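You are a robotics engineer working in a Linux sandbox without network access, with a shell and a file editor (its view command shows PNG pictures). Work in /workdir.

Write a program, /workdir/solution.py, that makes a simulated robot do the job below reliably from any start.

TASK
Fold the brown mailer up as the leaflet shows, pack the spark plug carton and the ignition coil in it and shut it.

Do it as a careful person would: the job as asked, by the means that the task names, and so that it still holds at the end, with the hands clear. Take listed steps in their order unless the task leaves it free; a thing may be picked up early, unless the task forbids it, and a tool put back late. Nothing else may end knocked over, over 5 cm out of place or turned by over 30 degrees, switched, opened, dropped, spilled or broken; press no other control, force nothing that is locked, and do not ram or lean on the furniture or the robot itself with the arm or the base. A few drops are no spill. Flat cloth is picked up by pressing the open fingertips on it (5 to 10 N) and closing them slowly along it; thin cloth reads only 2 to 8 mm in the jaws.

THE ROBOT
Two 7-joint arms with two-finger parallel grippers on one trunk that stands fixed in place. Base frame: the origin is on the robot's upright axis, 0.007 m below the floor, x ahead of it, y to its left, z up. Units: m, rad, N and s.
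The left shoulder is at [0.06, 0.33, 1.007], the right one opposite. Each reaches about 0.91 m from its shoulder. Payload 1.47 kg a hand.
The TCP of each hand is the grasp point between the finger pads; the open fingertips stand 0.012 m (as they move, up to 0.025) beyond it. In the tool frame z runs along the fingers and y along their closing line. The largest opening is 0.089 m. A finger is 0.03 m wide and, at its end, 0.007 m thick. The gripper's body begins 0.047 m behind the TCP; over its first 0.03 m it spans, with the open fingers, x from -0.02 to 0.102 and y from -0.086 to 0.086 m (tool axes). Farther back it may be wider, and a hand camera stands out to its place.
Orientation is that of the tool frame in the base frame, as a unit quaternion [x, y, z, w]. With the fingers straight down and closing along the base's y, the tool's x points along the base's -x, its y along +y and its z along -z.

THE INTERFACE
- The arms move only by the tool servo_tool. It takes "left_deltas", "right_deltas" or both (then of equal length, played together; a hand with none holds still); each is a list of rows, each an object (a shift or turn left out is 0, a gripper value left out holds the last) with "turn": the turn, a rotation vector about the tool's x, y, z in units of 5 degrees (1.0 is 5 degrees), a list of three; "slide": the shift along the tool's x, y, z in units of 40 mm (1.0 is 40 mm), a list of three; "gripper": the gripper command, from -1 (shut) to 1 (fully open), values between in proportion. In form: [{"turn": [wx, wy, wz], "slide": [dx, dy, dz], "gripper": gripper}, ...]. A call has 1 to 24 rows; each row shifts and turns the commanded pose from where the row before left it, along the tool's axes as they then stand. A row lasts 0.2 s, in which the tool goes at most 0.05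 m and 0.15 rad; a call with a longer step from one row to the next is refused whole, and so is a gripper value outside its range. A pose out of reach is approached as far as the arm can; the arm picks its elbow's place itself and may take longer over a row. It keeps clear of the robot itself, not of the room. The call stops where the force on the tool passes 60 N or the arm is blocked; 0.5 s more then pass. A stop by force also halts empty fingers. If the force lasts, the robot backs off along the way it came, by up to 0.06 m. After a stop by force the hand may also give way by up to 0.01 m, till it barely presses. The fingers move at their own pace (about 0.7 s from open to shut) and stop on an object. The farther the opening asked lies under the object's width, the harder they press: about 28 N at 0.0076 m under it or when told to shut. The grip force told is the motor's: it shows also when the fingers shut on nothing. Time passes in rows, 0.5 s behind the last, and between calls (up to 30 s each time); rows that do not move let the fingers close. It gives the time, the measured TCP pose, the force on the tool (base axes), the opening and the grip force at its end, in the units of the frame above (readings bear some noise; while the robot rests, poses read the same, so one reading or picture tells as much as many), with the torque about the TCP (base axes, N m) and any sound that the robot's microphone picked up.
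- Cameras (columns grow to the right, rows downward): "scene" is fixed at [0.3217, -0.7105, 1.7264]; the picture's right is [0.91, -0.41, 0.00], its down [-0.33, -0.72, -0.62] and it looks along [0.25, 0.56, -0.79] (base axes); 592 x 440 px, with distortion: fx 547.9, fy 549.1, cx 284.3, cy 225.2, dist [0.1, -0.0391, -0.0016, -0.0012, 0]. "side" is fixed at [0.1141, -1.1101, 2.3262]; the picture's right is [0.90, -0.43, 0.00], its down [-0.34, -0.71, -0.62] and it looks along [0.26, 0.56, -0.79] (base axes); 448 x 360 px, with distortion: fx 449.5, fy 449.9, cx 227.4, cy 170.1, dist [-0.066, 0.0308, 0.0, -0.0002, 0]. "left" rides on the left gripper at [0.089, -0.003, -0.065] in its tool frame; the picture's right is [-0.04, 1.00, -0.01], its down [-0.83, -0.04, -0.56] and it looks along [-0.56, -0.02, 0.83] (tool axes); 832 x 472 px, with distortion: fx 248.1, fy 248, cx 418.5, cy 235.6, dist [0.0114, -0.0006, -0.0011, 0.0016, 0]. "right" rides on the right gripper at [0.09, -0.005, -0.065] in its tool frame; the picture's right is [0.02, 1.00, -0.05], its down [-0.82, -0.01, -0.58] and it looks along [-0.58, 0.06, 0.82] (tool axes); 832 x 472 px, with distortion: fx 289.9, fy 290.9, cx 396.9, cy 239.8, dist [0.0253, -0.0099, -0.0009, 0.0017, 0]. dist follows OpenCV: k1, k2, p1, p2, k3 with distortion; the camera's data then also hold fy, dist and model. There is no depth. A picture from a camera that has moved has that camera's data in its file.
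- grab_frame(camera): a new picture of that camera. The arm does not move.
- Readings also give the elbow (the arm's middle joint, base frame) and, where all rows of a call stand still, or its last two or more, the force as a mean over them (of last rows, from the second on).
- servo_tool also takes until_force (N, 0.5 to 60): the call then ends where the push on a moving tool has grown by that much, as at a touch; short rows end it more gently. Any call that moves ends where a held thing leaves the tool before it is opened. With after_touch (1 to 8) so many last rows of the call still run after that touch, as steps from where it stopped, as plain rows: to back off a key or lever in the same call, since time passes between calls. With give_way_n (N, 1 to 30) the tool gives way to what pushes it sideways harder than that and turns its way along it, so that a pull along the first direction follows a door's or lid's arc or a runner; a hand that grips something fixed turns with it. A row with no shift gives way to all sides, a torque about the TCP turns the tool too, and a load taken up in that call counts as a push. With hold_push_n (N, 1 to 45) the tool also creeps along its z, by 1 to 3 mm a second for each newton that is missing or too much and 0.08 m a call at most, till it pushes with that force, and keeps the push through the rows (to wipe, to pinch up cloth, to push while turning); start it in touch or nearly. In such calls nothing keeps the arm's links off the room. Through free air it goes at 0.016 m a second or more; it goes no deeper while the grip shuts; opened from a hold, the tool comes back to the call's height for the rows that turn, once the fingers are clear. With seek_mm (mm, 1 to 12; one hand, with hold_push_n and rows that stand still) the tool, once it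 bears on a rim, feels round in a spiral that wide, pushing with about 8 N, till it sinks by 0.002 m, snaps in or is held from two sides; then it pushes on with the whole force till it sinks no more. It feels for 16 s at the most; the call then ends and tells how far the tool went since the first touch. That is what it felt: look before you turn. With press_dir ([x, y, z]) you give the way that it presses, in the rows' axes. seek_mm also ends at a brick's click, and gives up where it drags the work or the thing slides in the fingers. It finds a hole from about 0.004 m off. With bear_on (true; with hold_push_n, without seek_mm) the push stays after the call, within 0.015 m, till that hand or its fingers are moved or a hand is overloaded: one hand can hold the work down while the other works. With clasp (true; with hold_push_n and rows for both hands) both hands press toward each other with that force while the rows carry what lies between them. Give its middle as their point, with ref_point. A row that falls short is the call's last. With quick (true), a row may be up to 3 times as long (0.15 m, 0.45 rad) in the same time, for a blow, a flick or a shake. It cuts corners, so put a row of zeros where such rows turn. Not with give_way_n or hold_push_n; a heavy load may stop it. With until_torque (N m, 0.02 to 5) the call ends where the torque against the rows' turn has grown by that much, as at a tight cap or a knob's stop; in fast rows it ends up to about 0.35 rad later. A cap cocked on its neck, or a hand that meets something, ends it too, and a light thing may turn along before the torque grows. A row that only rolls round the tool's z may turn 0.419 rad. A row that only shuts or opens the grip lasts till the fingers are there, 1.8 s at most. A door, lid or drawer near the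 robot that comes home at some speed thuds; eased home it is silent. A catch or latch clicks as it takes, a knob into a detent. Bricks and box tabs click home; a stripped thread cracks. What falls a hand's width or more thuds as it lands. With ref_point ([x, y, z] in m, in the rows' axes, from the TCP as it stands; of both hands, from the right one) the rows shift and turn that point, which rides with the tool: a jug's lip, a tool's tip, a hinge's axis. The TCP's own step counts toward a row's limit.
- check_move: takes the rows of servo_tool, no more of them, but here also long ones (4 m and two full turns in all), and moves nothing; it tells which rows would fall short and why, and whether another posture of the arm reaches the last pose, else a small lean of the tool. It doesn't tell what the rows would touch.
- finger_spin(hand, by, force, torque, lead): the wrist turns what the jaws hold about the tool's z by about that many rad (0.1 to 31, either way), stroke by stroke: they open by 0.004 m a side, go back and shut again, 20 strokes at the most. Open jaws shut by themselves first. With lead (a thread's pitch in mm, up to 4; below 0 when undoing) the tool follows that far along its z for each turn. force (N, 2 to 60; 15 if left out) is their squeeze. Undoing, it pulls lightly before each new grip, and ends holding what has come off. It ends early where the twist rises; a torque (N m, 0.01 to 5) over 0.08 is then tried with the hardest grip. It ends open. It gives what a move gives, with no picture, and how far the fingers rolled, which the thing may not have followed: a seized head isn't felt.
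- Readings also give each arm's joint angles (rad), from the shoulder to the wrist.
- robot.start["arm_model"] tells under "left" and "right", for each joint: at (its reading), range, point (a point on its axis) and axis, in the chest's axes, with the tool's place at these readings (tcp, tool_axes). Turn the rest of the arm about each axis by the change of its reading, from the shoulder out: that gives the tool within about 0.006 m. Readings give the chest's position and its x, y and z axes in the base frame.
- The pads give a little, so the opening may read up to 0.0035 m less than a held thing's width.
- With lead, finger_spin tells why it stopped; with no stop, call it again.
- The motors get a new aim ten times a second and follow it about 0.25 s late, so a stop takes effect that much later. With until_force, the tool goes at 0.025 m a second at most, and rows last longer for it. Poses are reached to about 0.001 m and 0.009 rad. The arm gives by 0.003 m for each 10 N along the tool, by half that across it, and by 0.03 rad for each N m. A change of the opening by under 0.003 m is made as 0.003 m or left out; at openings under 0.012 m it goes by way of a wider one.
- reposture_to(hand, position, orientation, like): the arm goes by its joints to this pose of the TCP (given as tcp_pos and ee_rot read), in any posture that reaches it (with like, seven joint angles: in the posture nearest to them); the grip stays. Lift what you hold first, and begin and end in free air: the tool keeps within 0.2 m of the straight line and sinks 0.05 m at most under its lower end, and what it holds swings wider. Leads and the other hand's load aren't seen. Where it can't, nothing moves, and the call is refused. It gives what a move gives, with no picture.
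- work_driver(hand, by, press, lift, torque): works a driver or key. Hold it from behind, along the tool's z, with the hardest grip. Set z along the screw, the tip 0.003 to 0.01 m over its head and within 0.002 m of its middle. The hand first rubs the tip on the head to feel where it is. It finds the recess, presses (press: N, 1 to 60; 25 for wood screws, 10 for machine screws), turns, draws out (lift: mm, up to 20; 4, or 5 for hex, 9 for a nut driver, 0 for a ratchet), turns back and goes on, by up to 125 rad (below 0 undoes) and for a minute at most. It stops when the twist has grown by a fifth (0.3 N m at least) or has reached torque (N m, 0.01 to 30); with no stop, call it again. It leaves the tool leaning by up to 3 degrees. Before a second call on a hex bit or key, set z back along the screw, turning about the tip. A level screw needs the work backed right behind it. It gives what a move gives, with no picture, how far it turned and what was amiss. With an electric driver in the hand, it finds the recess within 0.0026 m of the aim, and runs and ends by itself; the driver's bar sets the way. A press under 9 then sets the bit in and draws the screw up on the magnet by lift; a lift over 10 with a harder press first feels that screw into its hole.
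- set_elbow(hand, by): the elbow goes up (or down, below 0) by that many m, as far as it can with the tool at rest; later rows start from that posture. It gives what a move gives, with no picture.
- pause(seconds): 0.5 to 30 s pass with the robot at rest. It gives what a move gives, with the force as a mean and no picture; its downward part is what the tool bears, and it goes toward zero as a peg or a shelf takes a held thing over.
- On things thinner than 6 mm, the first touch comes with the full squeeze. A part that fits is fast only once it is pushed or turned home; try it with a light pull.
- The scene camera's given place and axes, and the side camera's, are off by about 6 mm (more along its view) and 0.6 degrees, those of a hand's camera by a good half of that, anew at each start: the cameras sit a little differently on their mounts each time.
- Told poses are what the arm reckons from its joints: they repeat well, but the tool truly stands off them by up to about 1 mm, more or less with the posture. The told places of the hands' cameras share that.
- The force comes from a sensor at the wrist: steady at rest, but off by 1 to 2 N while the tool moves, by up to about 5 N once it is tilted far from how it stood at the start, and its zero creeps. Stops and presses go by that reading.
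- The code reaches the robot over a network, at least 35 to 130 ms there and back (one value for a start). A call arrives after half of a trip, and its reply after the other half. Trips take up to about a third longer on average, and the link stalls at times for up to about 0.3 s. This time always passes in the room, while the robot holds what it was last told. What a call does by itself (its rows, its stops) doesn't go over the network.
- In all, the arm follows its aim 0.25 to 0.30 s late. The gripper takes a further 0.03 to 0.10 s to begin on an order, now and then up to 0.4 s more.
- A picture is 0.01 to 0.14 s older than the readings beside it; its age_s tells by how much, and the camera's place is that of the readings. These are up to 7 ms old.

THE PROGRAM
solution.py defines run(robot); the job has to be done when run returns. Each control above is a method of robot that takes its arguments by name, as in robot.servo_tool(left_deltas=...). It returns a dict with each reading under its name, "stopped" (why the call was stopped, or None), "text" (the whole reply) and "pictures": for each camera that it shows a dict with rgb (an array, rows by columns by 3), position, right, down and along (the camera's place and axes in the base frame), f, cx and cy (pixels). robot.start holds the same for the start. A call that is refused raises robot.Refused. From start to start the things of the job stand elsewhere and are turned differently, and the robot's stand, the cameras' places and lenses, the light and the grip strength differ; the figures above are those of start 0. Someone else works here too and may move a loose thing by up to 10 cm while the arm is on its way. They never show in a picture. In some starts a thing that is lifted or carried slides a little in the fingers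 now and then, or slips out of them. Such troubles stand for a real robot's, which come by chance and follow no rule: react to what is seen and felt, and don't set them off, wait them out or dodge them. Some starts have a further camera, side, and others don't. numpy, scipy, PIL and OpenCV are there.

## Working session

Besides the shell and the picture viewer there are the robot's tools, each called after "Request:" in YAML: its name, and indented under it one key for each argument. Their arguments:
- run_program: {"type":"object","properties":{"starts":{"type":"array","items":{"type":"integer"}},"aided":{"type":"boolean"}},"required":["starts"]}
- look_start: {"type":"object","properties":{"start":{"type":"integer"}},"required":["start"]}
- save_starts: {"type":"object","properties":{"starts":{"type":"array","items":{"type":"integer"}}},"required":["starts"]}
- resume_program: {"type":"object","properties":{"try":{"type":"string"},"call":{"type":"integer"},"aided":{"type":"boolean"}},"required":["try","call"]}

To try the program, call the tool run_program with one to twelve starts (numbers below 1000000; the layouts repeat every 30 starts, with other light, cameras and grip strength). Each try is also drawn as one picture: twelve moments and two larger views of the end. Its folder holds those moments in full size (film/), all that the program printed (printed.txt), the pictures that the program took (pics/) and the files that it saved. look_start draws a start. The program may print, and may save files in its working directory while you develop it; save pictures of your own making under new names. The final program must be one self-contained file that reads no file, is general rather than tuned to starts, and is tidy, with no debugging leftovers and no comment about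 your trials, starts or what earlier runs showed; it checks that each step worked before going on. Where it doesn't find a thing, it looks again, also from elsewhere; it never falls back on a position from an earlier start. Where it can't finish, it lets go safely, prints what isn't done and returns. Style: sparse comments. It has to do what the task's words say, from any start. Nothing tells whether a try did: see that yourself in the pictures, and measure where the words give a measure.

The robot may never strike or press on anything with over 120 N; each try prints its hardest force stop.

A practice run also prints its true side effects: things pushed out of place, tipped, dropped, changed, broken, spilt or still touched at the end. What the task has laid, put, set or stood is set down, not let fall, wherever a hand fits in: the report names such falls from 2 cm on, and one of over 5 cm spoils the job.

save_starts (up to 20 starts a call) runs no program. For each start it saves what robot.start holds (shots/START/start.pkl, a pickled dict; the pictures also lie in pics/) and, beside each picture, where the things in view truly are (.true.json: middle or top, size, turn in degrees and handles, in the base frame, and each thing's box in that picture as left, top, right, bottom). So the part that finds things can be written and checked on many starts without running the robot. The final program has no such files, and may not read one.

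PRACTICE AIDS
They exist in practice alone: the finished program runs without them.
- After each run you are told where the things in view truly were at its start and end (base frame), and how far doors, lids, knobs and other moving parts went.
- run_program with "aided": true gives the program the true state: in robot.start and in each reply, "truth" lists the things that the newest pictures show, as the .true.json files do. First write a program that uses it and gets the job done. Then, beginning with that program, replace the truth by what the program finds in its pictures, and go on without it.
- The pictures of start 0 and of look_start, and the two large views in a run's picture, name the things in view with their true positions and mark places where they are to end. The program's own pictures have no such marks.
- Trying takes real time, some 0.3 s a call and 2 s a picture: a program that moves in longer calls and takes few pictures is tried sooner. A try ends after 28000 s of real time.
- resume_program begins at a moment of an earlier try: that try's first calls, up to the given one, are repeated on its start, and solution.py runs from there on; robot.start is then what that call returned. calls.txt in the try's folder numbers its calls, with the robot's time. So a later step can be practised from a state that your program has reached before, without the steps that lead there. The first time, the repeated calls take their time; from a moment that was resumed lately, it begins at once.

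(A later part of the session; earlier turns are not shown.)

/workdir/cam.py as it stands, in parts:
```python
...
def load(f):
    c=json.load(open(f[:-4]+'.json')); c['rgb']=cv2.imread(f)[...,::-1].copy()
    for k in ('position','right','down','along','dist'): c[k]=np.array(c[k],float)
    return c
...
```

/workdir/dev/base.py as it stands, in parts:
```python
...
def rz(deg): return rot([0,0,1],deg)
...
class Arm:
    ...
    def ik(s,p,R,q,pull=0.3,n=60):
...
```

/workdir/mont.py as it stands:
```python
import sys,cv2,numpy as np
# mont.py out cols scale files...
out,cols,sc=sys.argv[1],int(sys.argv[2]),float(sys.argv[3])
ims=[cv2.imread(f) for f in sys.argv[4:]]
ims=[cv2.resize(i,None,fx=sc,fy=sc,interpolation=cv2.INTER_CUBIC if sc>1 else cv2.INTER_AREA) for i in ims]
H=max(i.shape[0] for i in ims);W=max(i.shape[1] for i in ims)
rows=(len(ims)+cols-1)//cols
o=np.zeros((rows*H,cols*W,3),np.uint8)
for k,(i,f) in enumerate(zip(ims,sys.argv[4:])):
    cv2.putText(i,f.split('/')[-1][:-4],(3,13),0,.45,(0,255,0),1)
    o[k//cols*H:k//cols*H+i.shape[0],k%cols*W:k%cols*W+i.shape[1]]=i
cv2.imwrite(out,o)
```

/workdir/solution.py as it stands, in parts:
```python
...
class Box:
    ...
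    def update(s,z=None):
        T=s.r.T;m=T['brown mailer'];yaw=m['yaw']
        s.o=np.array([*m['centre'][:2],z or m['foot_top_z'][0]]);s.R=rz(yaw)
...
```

View /workdir/start0/pics/000_scene.png

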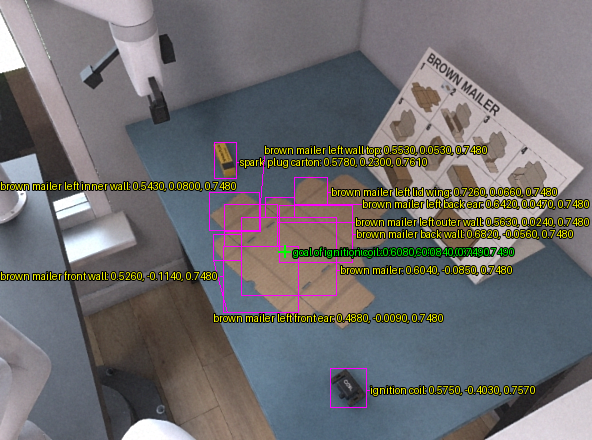

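```bash
cd /workdir && ls runs/016_start42 runs/016_start42/film runs/016_start42/pics pics; cat runs/016_start42/log.txt; cat runs/016_start42/calls.txt | head -50; python3 -c "
import json;d=json.load(open('shots/12/pics/000_scene.true.json'));print(json.dumps(d)[:3000])"
```

```text
pics:
a.png
b.png
sc0.png
sc12.png
sc18.png
sc24.png
sc6.png

runs/016_start42:
calls.txt
film
film.png
log.txt
pics
printed.txt
solution.py

runs/016_start42/film:
00_0s.png
01_8s.png
02_22s.png
03_26s.png
04_31s.png
05_45s.png
06_45s.png
07_52s.png
08_56s.png
09_70s.png
10_73s.png
11_73s.png

runs/016_start42/pics:
000_left.json
000_left.png
000_right.json
000_right.png
000_scene.json
000_scene.png
000_side.json
000_side.png
015_scene.json
015_scene.png
028_scene.json
028_scene.png
030_scene.json
030_scene.png
032_scene.json
032_scene.png
034_scene.json
034_scene.png
038_scene.json
038_scene.png
040_scene.json
040_scene.png
press left t 12.8 tip [-174.4, 60.2, -0.5] F [0.1, 0.1, 0.2] w 0.0
press right t 15.5 tip [175.3, 60.0, -0.4] F [-0.1, -0.1, 0.8] w 0.0
pushed left t 24.9 tip [-174.6, 52.5, -0.4] F [0.2, -0.3, 2.7] w 0.0
pushed right t 24.9 tip [175.3, 52.4, -0.2] F [-0.7, 2.2, 3.0] w 0.0
pushed t 26.0 [0.458, -0.134, 0.748] -94.0 0 {}
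press left t 34.9 tip [-50.0, 25.5, 1.3] F [-2.8, -3.6, 22.1] w 0.0
free right t 39.6 tip [26.6, -124.7, -13.3] F [0.2, 0.4, 1.1] w 0.0
 right t 39.6 cmd [0.308, -0.1496, 0.75] err [0.0, -0.5, -0.5] F [0.4, -0.2, 1.1] w 0.0 q [0.37, 0.01, 0.24, 2.83, -1.74, 0.27, 2.37]
130 right t 45.3 tip [26.0, -31.9, 33.4] F [-1.8, -1.1, 2.8] w 0.0
130 t 45.3 [0.46, -0.135, 0.748] -93.0 0 {'fw': 124.9}
rel t 48.8 [0.461, -0.135, 0.748] -93.0 0 {'fw': 64.9}
130 right t 52.2 tip [27.3, -32.3, 32.3] F [-1.0, -1.7, 1.6] w 0.0
130 t 52.2 [0.461, -0.135, 0.748] -93.0 0 {'fw': 125.2}
rel t 55.7 [0.461, -0.135, 0.748] -93.0 0 {'fw': 68.7}
130 right t 69.7 tip [26.9, -32.2, 32.6] F [0.1, -0.3, 2.7] w 0.0
130 t 69.7 [0.461, -0.135, 0.748] -93.0 0 {'fw': 124.9}
rel t 73.1 [0.461, -0.135, 0.748] -93.0 0 {'fw': 73.7}
1 3.7 s reposture_to
2 8.3 s reposture_to
3 10.1 s servo_tool
4 10.9 s servo_tool
5 12.8 s servo_tool
6 13.7 s servo_tool
7 15.5 s servo_tool
8 16.5 s servo_tool
9 21.9 s servo_tool
10 24.9 s servo_tool
11 26.0 s servo_tool
12 26.1 s grab_frame
13 29.1 s servo_tool
14 30.7 s servo_tool
15 31.5 s servo_tool
16 33.3 s servo_tool
17 34.9 s servo_tool
18 37.4 s servo_tool
19 39.6 s servo_tool
20 41.1 s servo_tool
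21 45.3 s servo_tool
22 45.4 s grab_frame
23 48.8 s servo_tool
24 48.8 s grab_frame
25 52.2 s servo_tool
26 52.3 s grab_frame
27 55.7 s servo_tool
28 55.7 s grab_frame
29 59.1 s servo_tool
30 69.7 s pause
31 69.7 s grab_frame
32 73.1 s servo_tool
33 73.1 s grab_frame
{"time_s": 0.0, "things": [{"name": "brown mailer", "centre": [0.568, -0.137, 0.748], "size": [0.179, 0.112, 0.002], "yaw": -71.0, "tilt": 0, "foot_top_z": [0.747, 0.749], "box": [256, 203, 335, 278]}, {"name": "spark plug carton", "centre": [0.516, 0.196, 0.76], "size": [0.093, 0.027, 0.027], "yaw": 141.0, "tilt": 0, "foot_top_z": [0.747, 0.774], "box": [364, 136, 383, 168]}, {"name": "brown mailer inside", "top": [0.572, -0.135, 0.749], "size": [0.137, 0.086], "yaw": -71.0}, {"name": "ignition coil", "centre": [0.675, -0.449, 0.757], "size": [0.063, 0.044, 0.021], "yaw": 144.0, "tilt": 0, "foot_top_z": [0.747, 0.768], "box": [206, 346, 231, 385]}, {"name": "brown mailer left front ear", "centre": [0.455, -0.057, 0.748], "handles": [[0.452, -0.037, 0.748]], "moves": "turns", "axis": [0.95, 0.32, 0.0], "pivot": [0.461, -0.081, 0.748], "now": -0.0, "shut_open": [90.0, 0.0], "box": [274, 184, 300, 203]}, {"name": "brown mailer left inner wall", "centre": [0.512, 0.031, 0.748], "handles": [[0.506, 0.049, 0.748]], "moves": "turns", "axis": [0.95, 0.32, 0.0], "pivot": [0.52, 0.006, 0.748], "now": 0.0, "shut_open": [90.0, 0.0], "box": [305, 174, 351, 201]}, {"name": "brown mailer left wall top", "centre": [0.521, 0.003, 0.748], "moves": "turns", "axis": [0.95, 0.32, 0.0], "pivot": [0.522, 0.0, 0.748], "now": 0.0, "shut_open": [90.0, 0.0], "box": [304, 187, 344, 203]}, {"name": "brown mailer right front ear", "centre": [0.526, -0.268, 0.748], "handles": [[0.536, -0.285, 0.748]], "moves": "turns", "axis": [-0.95, -0.32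, 0.0], "pivot": [0.516, -0.245, 0.748], "now": -0.0, "shut_open": [90.0, 0.0], "box": [231, 248, 256, 275]}, {"name": "brown mailer front wall", "centre": [0.489, -0.163, 0.748], "moves": "turns", "axis": [-0.32, 0.95, 0.0], "pivot": [0.515, -0.154, 0.748], "now": 0.0, "shut_open": [90.0, 0.0], "box": [236, 196, 292, 258]}, {"name": "brown mailer left outer wall", "centre": [0.531, -0.026, 0.748], "moves": "turns", "axis": [0.95, 0.32, 0.0], "pivot": [0.54, -0.052, 0.748], "now": -0.0, "shut_open": [90.0, 0.0], "box": [293, 188, 344, 220]}, {"name": "brown mailer right outer wall", "centre": [0.605, -0.248, 0.748], "moves": "turns", "axis": [-0.95, -0.32, 0.0], "pivot": [0.597, -0.221, 0.748], "now": -0.0, "shut_open": [90.0, 0.0], "box": [243, 259, 302, 300]}, {"name": "brown mailer right wall top", "centre": [0.615, -0.276, 0.748], "moves": "turns", "axis": [-0.95, -0.32, 0.0], "pivot": [0.614, -0.273, 0.748], "now": 0.0, "shut_open": [90.0, 0.0], "box": [244, 278, 289, 301]}, {"name": "brown mailer right inner wall", "centre": [0.624, -0.304, 0.748], "handles": [[0.63, -0.322, 0.748]], "moves": "turns", "axis": [-0.95, -0.32, 0.0], "pivot": [0.616, -0.279, 0.748], "now": 0.0, "shut_open": [90.0, 0.0], "box": [231, 280, 287, 321]}, {"name": "brown mailer left back ear", "centre": [0.611, -0.005, 0.748], "handles": [[0.601, 0.012, 0.748]], "moves": "turns", "axis": [0.95, 0.32, 0.0], "pivot": [0.62, -0.028, 0.748], "now": 0.0, "shut_open"
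```

View /workdir/runs/016_start42/film.png

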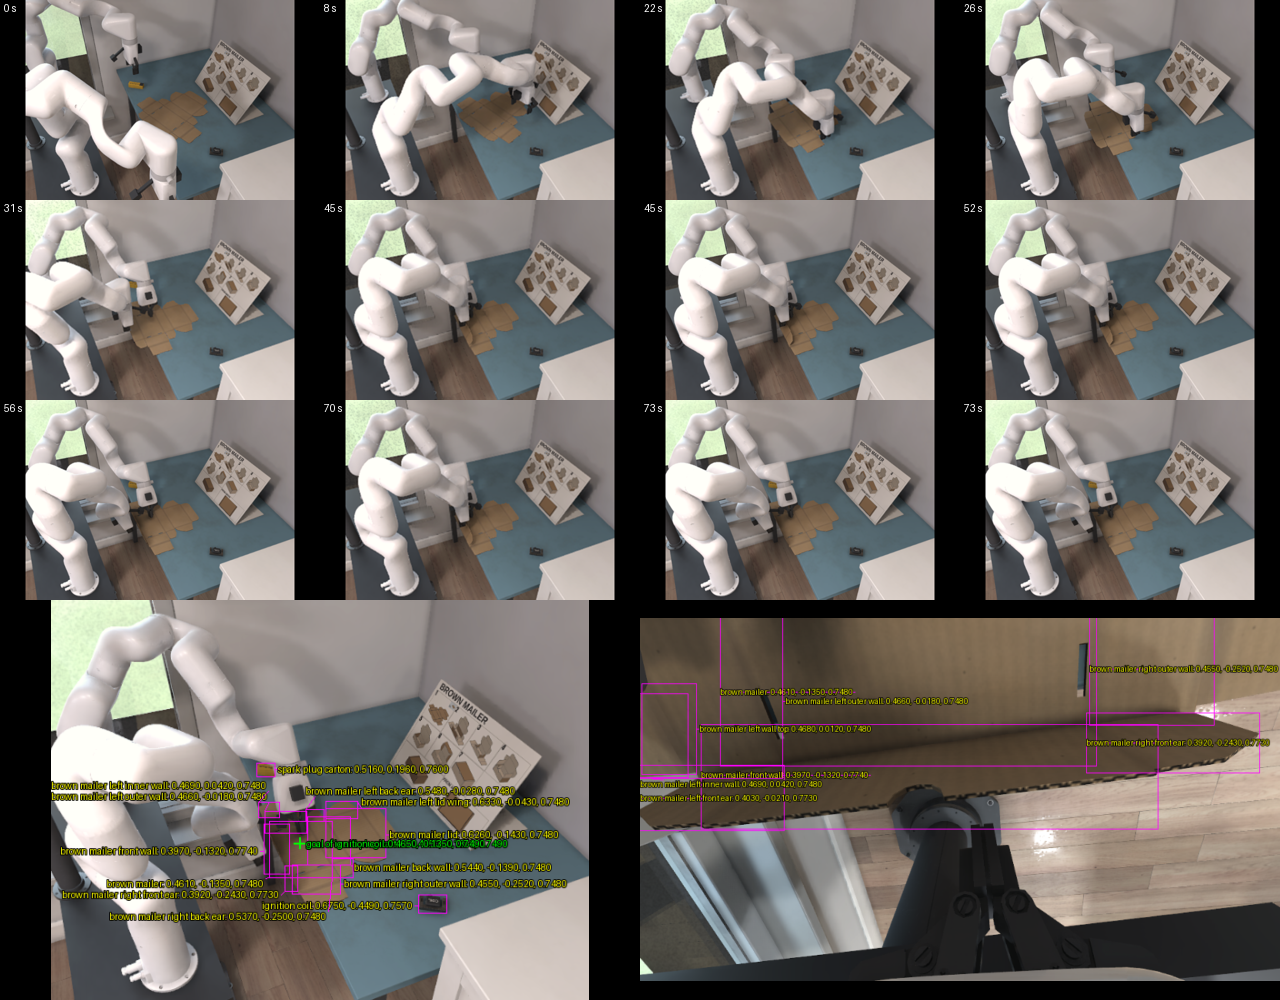

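```bash
cd /workdir && python3 mont.py pics/a.png 2 1 shots/0/pics/000_left.png shots/0/pics/000_right.png shots/12/pics/000_left.png shots/12/pics/000_right.png
```

```text
(no output)
```

View /workdir/pics/a.png

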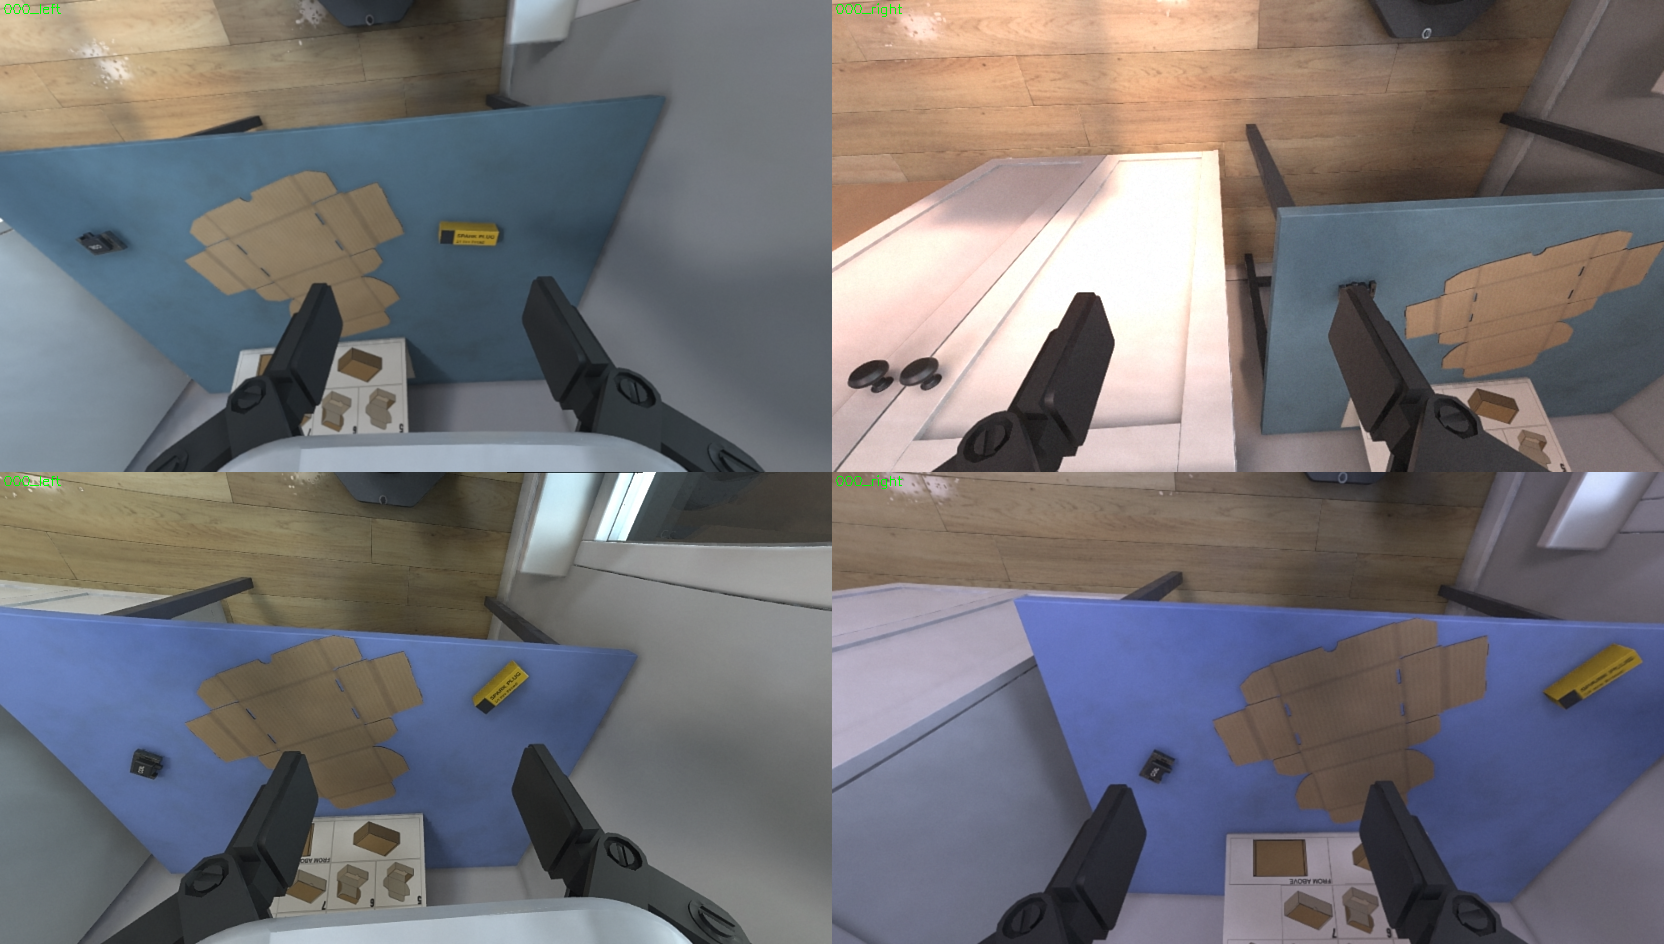

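```bash
cd /workdir
cat > /tmp/k.py <<'E'
import pickle,os
os.chdir('/tmp');exec(open('/workdir/dev/base.py').read())
d=pickle.load(open('/workdir/shots/12/start.pkl','rb'))
print(d['arm_model']['right'])
a=Arm(d['arm_model']['right'],np.array(d['chest position']))
def tool(psi,lean):
    l=np.radians(lean);return Rot.from_rotvec([-l[1],l[0],0]).as_matrix()@rz(psi)@np.diag([1,-1,-1])
for name,tip,az,lean in [('roll',(87,0,25),-90,(0,-5)),('pinchF',(30,-56,25),-90,(15,0)),('pinchB',(30,-56,25),90,(15,0)),('wingF',(110,180,20),-90,(45,0)),('wingB',(110,180,20),90,(45,0)),('wingU',(110,180,20),180,(45,0)),('wingU2',(110,56,124),180,(45,0)),('wingU3',(40,15,30),180,(20,0)),('flapU',(190,0,20),180,(45,0)),('hold',(45,0,3),180,(30,0)),('ramp',(26,-110,-10),90,(0,-25)),('rampS',(26,-110,-10),90,(15,-25)),('earB',(55,36,10),180,(0,-25))]:
  for cx,cy in((.42,0),(.56,0),(.56,-.1)):
    B=rz(-90);R=B@tool(az,lean);p=np.array([cx,cy,.745])+B@np.array(tip)/1000-R[:,2]*.0244
    dd=p-a.pt[0];q,e=a.ik(p,R,[np.arctan2(dd[1],dd[0])*a.ax[0][2],0,0,2,0,1.1,0])
    print(name,cx,cy,np.round(q,2),round(e,4))
E
python3 /tmp/k.py
```

```text
{'at': [1.45037, -0.76777, -0.86516, 2.06438, -0.55851, 1.62682, -2.4274], 'range': [[-3.05433, 3.05433], [-2.02458, 2.05949], [-3.05433, 3.05433], [-0.05236, 3.15905], [-3.05433, 3.05433], [-1.65806, 3.10669], [-3.05433, 3.05433]], 'point': [[0.06, -0.33, 0.0], [0.06, -0.33, 0.0], [0.0355, -0.532, 0.2108], [0.0782, -0.5125, 0.2344], [0.3607, -0.3219, 0.3192], [0.3607, -0.3219, 0.3192], [0.4181, -0.2722, 0.2222]], 'axis': [[0.0, 0.0, 1.0], [-0.9928, 0.1202, 0.0], [-0.0835, -0.6895, 0.7195], [-0.5779, 0.6217, 0.5287], [0.7545, 0.654, 0.0558], [-0.655, 0.7557, -0.0005], [0.0002, -0.0005, -1.0]], 'slides': [False, False, False, False, False, False, False],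 'tcp': [0.4182, -0.2723, 0.0724], 'tool_axes': [[-1.0, 0.0001, -0.0002], [0.0001, 1.0, -0.0005], [0.0002, -0.0005, -1.0]]}
roll 0.42 0 [ 0.61  0.15  0.    2.45 -0.11  0.47 -2.44] 0.0
roll 0.56 0 [ 0.46  0.46  0.    1.97 -0.07  0.63 -2.62] 0.0
roll 0.56 -0.1 [ 0.29  0.37  0.    2.13 -0.05  0.56 -2.82] 0.0
pinchF 0.42 0 [ 0.75  0.11 -0.    2.54  0.56  0.36 -2.91] 0.0
pinchF 0.56 0 [ 0.53  0.4   0.    2.1   0.44  0.55 -2.98] 0.0
pinchF 0.56 -0.1 [0.35 0.29 0.   2.25 0.48 0.56 3.09] 0.0
pinchB 0.42 0 [0.75 0.11 0.   2.54 0.56 0.36 0.23] 0.0
pinchB 0.56 0 [0.53 0.4  0.   2.1  0.44 0.55 0.17] 0.0
pinchB 0.56 -0.1 [ 0.35  0.29  0.    2.25  0.48  0.56 -0.05] 0.0
wingF 0.42 0 [ 0.13  0.62 -0.    1.86  1.09  0.91  2.45] 0.0
wingF 0.56 0 [0.08 1.07 0.   1.08 0.9  1.12 2.75] 0.0
wingF 0.56 -0.1 [-0.08  1.08  0.    1.06  0.84  1.23  2.67] 0.0
wingB 0.42 0 [ 0.13  0.62  0.    1.86  1.09  0.91 -0.69] 0.0
wingB 0.56 0 [ 0.08  1.08  0.    1.08  0.9   1.12 -0.39] 0.0
wingB 0.56 -0.1 [-0.08  1.08  0.    1.05  0.84  1.23 -0.47] 0.0
wingU 0.42 0 [ 0.13  0.62  0.    1.86  1.09  0.91 -2.26] 0.0
wingU 0.56 0 [ 0.08  1.07  0.    1.08  0.9   1.12 -1.96] 0.0
wingU 0.56 -0.1 [-0.08  1.08  0.    1.06  0.84  1.23 -2.04] 0.0
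wingU2 0.42 0 [ 0.17  0.07 -0.    2.35  1.07  0.92 -2.17] 0.0
wingU2 0.56 0 [ 0.11  0.47  0.    1.8   0.96  1.03 -2.05] 0.0
wingU2 0.56 -0.1 [-0.09  0.47 -0.    1.78  0.88  1.16 -2.14] 0.0
wingU3 0.42 0 [ 0.59  0.22  0.    2.37  0.71  0.45 -1.61] 0.0
wingU3 0.56 0 [ 0.42  0.53  0.    1.87  0.54  0.66 -1.56] 0.0
wingU3 0.56 -0.1 [ 0.25  0.45  0.    1.99  0.55  0.69 -1.75] 0.0
flapU 0.42 0 [-0.02  0.2  -0.    2.52  1.17  0.88 -2.58] 0.0
flapU 0.56 0 [-0.03  0.52 -0.    2.02  1.04  0.96 -2.38] 0.0
flapU 0.56 -0.1 [-0.24  0.56 -0.    1.95  0.89  1.08 -2.43] 0.0
hold 0.42 0 [ 0.56  0.27 -0.    2.42  1.24  0.47 -2.14] 0.0
hold 0.56 0 [ 0.38  0.55  0.    1.96  0.91  0.63 -1.94] 0.0
hold 0.56 -0.1 [ 0.19  0.49  0.    2.05  0.87  0.7  -2.09] 0.0
ramp 0.42 0 [ 0.95  0.16  0.    2.61 -1.27  0.37  2.15] 0.0
ramp 0.56 0 [ 0.67  0.36 -0.    2.33 -1.21  0.28  1.82] 0.0
ramp 0.56 -0.1 [ 0.42  0.25 -0.    2.49 -1.57  0.17  1.95] 0.0
rampS 0.42 0 [-0.89 -2.02  1.54  2.6  -0.98 -1.61  2.93] 0.0005
rampS 0.56 0 [ 0.79  0.39 -0.02  2.56  0.34 -0.33  0.42] 0.0
rampS 0.56 -0.1 [ 0.43  0.31  0.    2.76 -0.13 -0.43  0.56] 0.0
earB 0.42 0 [ 0.6   0.27 -0.    2.4  -1.17  0.26  0.14] 0.0
earB 0.56 0 [ 0.48  0.53 -0.    2.03 -0.8   0.27 -0.35] 0.0
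earB 0.56 -0.1 [ 0.27  0.44 -0.01  2.19 -0.91  0.14 -0.43] 0.0
```

```bash
cd /workdir
cat > dev/m0_motion.py <<'E'
import cv2
import numpy as np
from scipy.spatial.transform import Rotation

RIGHT, LEFT = 1, -1
NAME = {RIGHT: 'right', LEFT: 'left'}
SHOULDER = {RIGHT: np.array([60., -330.]), LEFT: np.array([60., 330.])}
OPEN = 88.8


class Trouble(Exception):
    """A step did not work."""


def unit(v):
    v = np.asarray(v, float)
    return v / np.linalg.norm(v)


def sin(deg):
    return np.sin(np.radians(deg))


def cos(deg):
    return np.cos(np.radians(deg))


def bearing(v):
    return np.degrees(np.arctan2(v[1], v[0]))


def wrap(deg):
    return (deg + 180) % 360 - 180


def turn(rotvec):
    return cv2.Rodrigues(np.radians(np.asarray(rotvec, float)))[0]


def spin(deg):
    return np.array([[cos(deg), -sin(deg)], [sin(deg), cos(deg)]])


def steps(a, b, size):
    return np.linspace(a, b, int(abs(b - a) / size) + 2)[1:]


def axes(pose):
    return turn([-pose[5], pose[4], 0]) @ turn([0, 0, pose[3]]) @ np.diag([1., -1., -1.])


def tip_length(gap):
    return np.sqrt(55 ** 2 - (gap / 2 - 9) ** 2) - 29.9


def tcp(pose):
    return pose[:3] - axes(pose)[:, 2] * tip_length(pose[6])


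class Hands:
    def __init__(self, robot):
        self.robot, self.reply = robot, robot.start
        self.pose = {s: self.measured(s) for s in NAME}

    def read(self, s, what):
        return np.array(self.reply[f'{NAME[s]}_{what}'], float)

    def measured(self, s):
        R = Rotation.from_quat(self.read(s, 'ee_rot')).as_matrix()
        gap = float(np.clip(self.read(s, 'width') * 1000, 0, OPEN))
        flat = np.hypot(R[0, 2], R[1, 2]) + 1e-12
        lean = -R[:2, 2] / flat * bearing([-R[2, 2], flat])
        az = bearing(turn([lean[1], -lean[0], 0]) @ R[:, 0])
        near = self.pose[s][3] if hasattr(self, 'pose') else 20 * s
        tip = self.read(s, 'tcp_pos') * 1000 + R[:, 2] * tip_length(gap)
        return np.r_[tip, near + wrap(az - near), lean, gap]

    def rows(self, ways, speed):
        count = max(map(len, ways.values()))
        at, out = {s: self.pose[s] for s in ways}, []
        for k in range(count):
            to = {s: way[min(k, len(way) - 1)] for s, way in ways.items()}
            need = 0
            for s in ways:
                d = to[s] - at[s]
                far = max(np.linalg.norm(d[:3]), np.linalg.norm(tcp(to[s]) - tcp(at[s])))
                need = max(need, far / (.2 * speed), np.linalg.norm(d[3:6]) / 7.5, abs(d[6]) / 20)
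            n = int(need) + 1
            out += [{s: at[s] + (to[s] - at[s]) * i / n for s in ways} for i in range(1, n + 1)]
            at = to
        return out

    def move(self, ways, speed=200, settle=0, **options):
        rows = self.rows(ways, speed)
        rows += rows[-1:] * settle
        for first in range(0, len(rows), 24):
            deltas = {s: [] for s in ways}
            for row in rows[first:first + 24]:
                for s, to in row.items():
                    R = axes(self.pose[s])
                    delta = {'slide': (R.T @ (tcp(to) - tcp(self.pose[s])) / 40).tolist(),
                             'turn': (Rotation.from_matrix(R.T @ axes(to)).as_rotvec(degrees=True) / 5).tolist()}
                    if abs(to[6] - self.pose[s][6]) > 1e-6:
                        delta['gripper'] = float(np.clip(2 * to[6] / OPEN - 1, -1, 1))
                    deltas[s].append(delta)
                    self.pose[s] = to
            self.reply = self.robot.servo_tool(**{NAME[s] + '_deltas': d for s, d in deltas.items()}, **options)
            trace(self, ways, options)  #DBG
            stopped = self.reply['stopped']
            if stopped or 'hold_push_n' in options:
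                for s in ways:
                    self.pose[s] = np.r_[self.measured(s)[:6], self.pose[s][6]]
            if stopped:
                if 'until_force' not in options:
                    raise Trouble(f'a move was stopped: {stopped}')
                return False
        return True

    def go(self, s, *poses, **options):
        return self.move({s: poses}, **options)

    def raised(self, s, by):
        return self.pose[s] + [0, 0, by, 0, 0, 0, 0]

    def bear(self, s, force):
        down = unit(np.r_[.3 * unit(SHOULDER[s] - self.pose[s][:2]), -1])
        self.go(s, self.pose[s], settle=4, hold_push_n=force, bear_on=True,
                press_dir=(axes(self.pose[s]).T @ down).tolist())

    def wait(self, seconds):
        self.reply = self.robot.pause(seconds=seconds)


class Frame:
    """The mailer's axes: x to its right, y toward its lid, z up from the table."""

    def __init__(self, origin, yaw):
        self.origin, self.yaw = np.array(origin, float), yaw

    def point(self, p):
        return self.origin + np.asarray(p, float) @ turn([0, 0, self.yaw]).T

    def local(self, p):
        return (np.asarray(p, float) - self.origin) @ turn([0, 0, self.yaw])

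    def pose(self, s, tip, az=0, lean=(0, 0), gap=0, corner=(0, 0)):
        """A pose given for the right hand; it is mirrored for the left one."""
        pose = np.r_[self.point([s * tip[0], tip[1], tip[2]]), self.yaw + 90 + s * (az - 90),
                     spin(self.yaw) @ [s * lean[0], lean[1]], gap]
        pose[:3] -= axes(pose) @ [corner[0], s * corner[1], 0]
        return pose

E
cat > dev/dbg.py <<'E'

LOG = open('log.txt', 'w')
JOB = []
def log(*a):
    print(*[np.round(x, 1).tolist() if isinstance(x, (np.ndarray, float)) else x for x in a], file=LOG); LOG.flush()
TR = open('trace.txt', 'w')
def trace(h, ways, options):
    r = h.reply
    ex = [l for l in r['text'].split('\n') if not l.startswith(('clock', 'left_', 'right_', 'chest', 'stops so', 'left joints', 'right joints'))]
    ex = [l for l in ex if 'force on the tool changed' not in l]
    if ex: log('  !', r['clock'], ex)
    b = JOB[0].box if JOB and getattr(JOB[0], 'box', None) else Frame([0, 0, 0], 0)
    f = lambda v, n=0: ' '.join('%.*f' % (n, x) for x in v)
    for s in ways:
        m = h.measured(s)
        print('%.1f' % r['clock'], NAME[s][0], 'tip', f(b.local(m[:3]), 1), '| err', f((m - h.pose[s])[:3] @ turn([0, 0, b.yaw]), 1), f((m - h.pose[s])[3:6]), '| F', f(h.read(s, 'wrist_force') @ turn([0, 0, b.yaw]), 1),
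              '| w %.1f' % m[6], '| q', f(h.read(s, 'joint angles'), 1), '| el %.2f' % h.read(s, 'elbow')[1], 'STOP' if r['stopped'] else '', file=TR)
    TR.flush()
class Counter:
    def __init__(self, robot): self.r = robot; self.n = 0; self.start = robot.start; self.Refused = robot.Refused; self.T = {}; self.note(robot.start)
    def note(self, r):
        if r.get('truth'):
            self.seen = [t['name'].replace('brown mailer ', '') for t in r['truth']]
            self.T.update(zip(self.seen, r['truth']))
    def __getattr__(self, k):
        def f(**a):
            self.n += 1; r = getattr(self.r, k)(**a); self.note(r); return r
        return f
def truth(job, tag='', cams=('scene',)):
    r = job.hands.robot; A = {}
    for c in cams:
        r.grab_frame(camera=c)
        A.update({''.join(w[0] for w in n.split()): r.T[n]['now'] for n in r.seen if r.T[n].get('now') is not None})
    m = r.T['brown mailer']
    log(tag, 'call', r.n, 't', job.hands.reply['clock'], m['centre'], m['yaw'], m.get('tilt'), ' '.join('%s=%.0f' % kv for kv in sorted(A.items()) if abs(kv[1]) > .5))
    return m
E
cat > dev/m2_fold.py <<'E'

class Job:
    def __init__(self, robot):
        self.hands = Hands(robot)

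    def at(self, s, *args, **options):
        return self.box.pose(s, *args, **options)

    def parked(self, s, az=0):
        return self.at(s, (240, -10, 150), az, (10, 0))

    def hold(self, s, x, y, lean=(10, 0), force=25, above=10):
        hands, corner = self.hands, (14, 0)
        hands.go(s, self.at(s, (x, y, 85), 0, lean, 0, corner), self.at(s, (x, y, above), 0, lean, 0, corner))
        hands.go(s, self.at(s, (x, y, -8), 0, lean, 0, corner), speed=15, until_force=6)
        hands.bear(s, force)

    def let_go(self, s):
        self.hands.go(s, self.hands.raised(s, 85))

    def under_front(self, s, hinge, angle, x=40):
        radius = hinge + 110.6
        lean = float(np.clip(25 - (angle - 20) / 2, 0, 25))
        y = hinge - radius * cos(angle) - 1.2 * sin(angle) + 14 * sin(lean)
        return self.at(s, (x, y, radius * sin(angle) - 14 * cos(lean)), 90, (0, -lean), 0, (15, 0))

    def reach_under_front(self, s, x=40):
        pose = self.under_front(s, 0, 0, x)
        shift = lambda y, z: pose + np.r_[spin(self.box.yaw) @ [0, y], z, 0, 0, 0, 0]
        self.hands.go(s, shift(-20, 110), shift(-20, 25))
        self.hands.go(s, shift(-20, 0), shift(3, 0), until_force=10)

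    def crease_back(self, s):
        hands = self.hands
        self.hold(-s, 40, 80, (12, 20))
        self.reach_under_front(s, 55)
        hands.go(s, *[self.under_front(s, 56.2, a, 55) for a in steps(0, 58, 8)], settle=3)
        truth(self, 'base up')
        hands.go(s, *[self.under_front(s, 56.2, a, 55) for a in steps(58, 15, 15)])
        hands.go(s, self.at(s, (55, -140, 60), 90, (0, -25), 0, (15, 0)))
        truth(self, 'base rest')
        self.let_go(-s)

    def on_front(self, s, angle):
        return self.at(s, (40, -56.2 - 40 * cos(angle) - sin(angle), 1 + 40 * sin(angle) - cos(angle)), 90, corner=(15, 0))

    def fold_front(self, s, top=152):
        hands = self.hands
        self.hold(-s, 45, 14, (14, 0), above=35)
        self.look('held')
        self.reach_under_front(s)
        hands.go(s, *[self.under_front(s, -56.2, a) for a in steps(0, 90, 10)],
                 *[self.on_front(s, a) for a in steps(90, top, 10)])
        hands.wait(10)
        truth(self, 'front over')
        hands.go(s, *[self.on_front(s, a) for a in steps(top, 80, 15)], self.at(s, (40, -100, 50), 90), self.at(s, (40, -100, 90), 90))
        truth(self, 'front rest')

    def under_wing(self, s, angle, x=113, radius=124, back=0):
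        tip = (x, 56.2 + radius * cos(angle) + (8 + back) * sin(angle), 1.2 + radius * sin(angle) - (8 + back) * cos(angle))
        return self.at(s, tip, 180, (50, 0), 0, (15, 0))

    def raise_back(self, s):
        hands = self.hands
        hands.go(s, self.parked(s, 180), self.at(s, (200, 170, 100), 180, (50, 0)), self.under_wing(s, 19, 150))
        hands.go(s, self.under_wing(s, 19), *[self.under_wing(s, a) for a in steps(19, 75, 8)], speed=100, settle=3)
        truth(self, 'back up')
        hands.go(s, *[self.under_wing(s, a) for a in steps(75, 25, 12)])
        truth(self, 'back rest')
        self.let_go(-s)
        self.hold(-s, 180, 15, (12, 0))

    def fold_back(self, s, top=150):
        hands = self.hands
        self.look('held')
        way = [self.under_wing(s, a) for a in steps(25, 110, 8)]
        way += [self.under_wing(s, a, 113 - (a - 110) * 1.5, 124 - (a - 110) * .8, (a - 110) * .45) for a in steps(110, top, 8)]
        hands.go(s, *way, speed=100)
        hands.wait(10)
        truth(self, 'back over')
        hands.go(s, *way[:3:-1])
        hands.go(s, self.at(s, (240, 130, 110), 180, (50, 0)))
        truth(self, 'back rest')
E
cat > dev/x_walls.py <<'E'

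def look(self, tag='', cams=('scene',)):
    m = truth(self, tag, cams)
    self.box = Frame([m['centre'][0] * 1000, m['centre'][1] * 1000, self.z], m['yaw'])
Job.look = look
def begin(robot, z=746.6):
    job = Job(Counter(robot)); JOB.append(job); job.z = z; job.look('begin'); return job, job.hands
E
cp dev/x_walls.py dev/aid.py
cat > dev/x_walls.py <<'E'
def run(robot):
    job, h = begin(robot); b = job.box
    P = lambda s, y, z: job.at(s, (175, y, z), 90, corner=(-15, 0))
    h.move({s: [job.at(s, (175, 20, 250), 90), P(s, 62, 12)] for s in NAME})
    z = {}
    for s in NAME:
        h.go(s, P(s, 62, -8), speed=10, until_force=3); z[s] = b.local(h.measured(s)[:3])[2] - .5
    log(z)
    h.move({s: [P(s, 53, z[s])] for s in NAME})
    W = {s: [] for s in NAME}
    for f in (.25, .5, .75, 1):
        job.box = Frame(b.origin + f * np.array([-62, 10, 0]), -71 - 22.4 * f)
        for s in NAME: W[s].append(P(s, 53, z[s]))
    h.move(W, speed=25, until_force=15)
    h.move({s: [h.raised(s, 60), job.parked(s, 0 if s < 0 else 90)] for s in NAME})
    job.look('pushed')
    job.crease_back(RIGHT)
    job.fold_front(RIGHT)
    job.raise_back(RIGHT)
    job.fold_back(RIGHT)
    job.let_go(LEFT); job.look('end', ('left', 'right', 'scene'))
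E
cat > mk.sh <<'E'
cd /workdir; cat dev/m0_motion.py dev/dbg.py dev/m2_fold.py dev/aid.py dev/$1.py > solution.py; python3 -m py_compile solution.py
E
sh mk.sh x_walls
```

```text
(no output)
```

Request:
run_program:
  starts: [12]
  aided: true

```text
start 12: the program ran to its end; ended at 110 s after 52 calls; force stops 0; side effects: none; picture: runs/017_start12/film.png
truly, at the start (base frame, m): brown mailer middle [0.568, -0.137, 0.748], turned -71.0 degrees; spark plug carton middle [0.516, 0.196, 0.76], turned 141.0 degrees; brown mailer inside top [0.572, -0.135, 0.749], turned -71.0 degrees; ignition coil middle [0.675, -0.449, 0.757], turned 144.0 degrees; brown mailer left front ear middle [0.455, -0.057, 0.748], turned to -0.0 degrees (shut 90.0, open 0.0); brown mailer left inner wall middle [0.512, 0.031, 0.748], turned to 0.0 degrees (shut 90.0, open 0.0); brown mailer left wall top middle [0.521, 0.003, 0.748], turned to 0.0 degrees (shut 90.0, open 0.0); brown mailer right front ear middle [0.526, -0.268, 0.748], turned to -0.0 degrees (shut 90.0, open 0.0); brown mailer front wall middle [0.489, -0.163, 0.748], turned to 0.0 degrees (shut 90.0, open 0.0); brown mailer left outer wall middle [0.531, -0.026, 0.748], turned to -0.0 degrees (shut 90.0, open 0.0); brown mailer right outer wall middle [0.605, -0.248, 0.748], turned to -0.0 degrees (shut 90.0, open 0.0); brown mailer right wall top middle [0.615, -0.276, 0.748], turned to 0.0 degrees (shut 90.0, open 0.0); brown mailer right inner wall middle [0.624, -0.304, 0.748], turned to 0.0 degrees (shut 90.0, open 0.0); brown mailer left back ear middle [0.611, -0.005, 0.748], turned to 0.0 degrees (shut 90.0, open 0.0); brown mailer right back ear middle [0.681, -0.216,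 0.748], turned to 0.0 degrees (shut 90.0, open 0.0); brown mailer back wall middle [0.647, -0.11, 0.748], turned to -0.0 degrees (shut 90.0, open 0.0)
truly, at the end (base frame, m): brown mailer middle [0.512, -0.125, 0.748], turned -92.0 degrees; spark plug carton middle [0.516, 0.196, 0.76], turned 141.0 degrees; brown mailer inside top [0.516, -0.125, 0.749], turned -92.0 degrees; ignition coil middle [0.675, -0.449, 0.757], turned 144.0 degrees; brown mailer left inner wall middle [0.52, 0.052, 0.748], turned to 0.2 degrees (shut 90.0, open 0.0); brown mailer left wall top middle [0.518, 0.022, 0.748], turned to -0.2 degrees (shut 90.0, open 0.0); brown mailer left outer wall middle [0.517, -0.008, 0.748], turned to 0.0 degrees (shut 90.0, open 0.0); brown mailer left front ear middle [0.454, -0.011, 0.773], turned to -11.7 degrees (shut 90.0, open 0.0); brown mailer left back ear middle [0.599, -0.017, 0.748], turned to 0.0 degrees (shut 90.0, open 0.0); brown mailer right back ear middle [0.59, -0.239, 0.748], turned to 0.0 degrees (shut 90.0, open 0.0); brown mailer right inner wall middle [0.505, -0.301, 0.748], turned to 0.0 degrees (shut 90.0, open 0.0); brown mailer front wall middle [0.455, -0.122, 0.775], turned to 87.1 degrees (shut 90.0, open 0.0); brown mailer left lid wing middle [0.684, -0.032, 0.748], turned to 0.0 degrees (shut 90.0, open 0.0); brown mailer right lid wing middle [0.675, -0.231, 0.748], turned to 0.0 degrees (shut 90.0, open 0.0); brown mailer right wall top middle [0.506, -0.272, 0.748], turned to 0.0 degrees (shut 90.0, open 0.0); brown mailer back wall middle [0.596, -0.128, 0.748], turned to -0.0 degrees (shut 90.0, open 0.0)
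truly, parts that move: brown mailer left front ear turns from 90 (shut) to 0 (open) degrees: -0 at the start, -26.4 to -0 on the way, -11.7 at the end; brown mailer left inner wall turns from 90 (shut) to 0 (open) degrees: 0 at the start, 0 to 0.2 on the way, 0.2 at the end; brown mailer left wall top turns from 90 (shut) to 0 (open) degrees: 0 at the start, -0.2 to 0 on the way, -0.2 at the end; brown mailer right front ear turns from 90 (shut) to 0 (open) degrees: -0 at the start, -26.4 to -0 on the way, -11.7 at the end; brown mailer front wall turns from 90 (shut) to 0 (open) degrees: 0 at the start, 0 to 146.8 on the way, 87.1 at the end; brown mailer left outer wall turns from 90 (shut) to 0 (open) degrees: -0 at the start, -0 to -0 on the way, 0 at the end; brown mailer right outer wall turns from 90 (shut) to 0 (open) degrees: -0 at the start, -0 to -0 on the way, 0 at the end; brown mailer right wall top turns from 90 (shut) to 0 (open) degrees: 0 at the start, 0 to 0 on the way, 0 at the end
```

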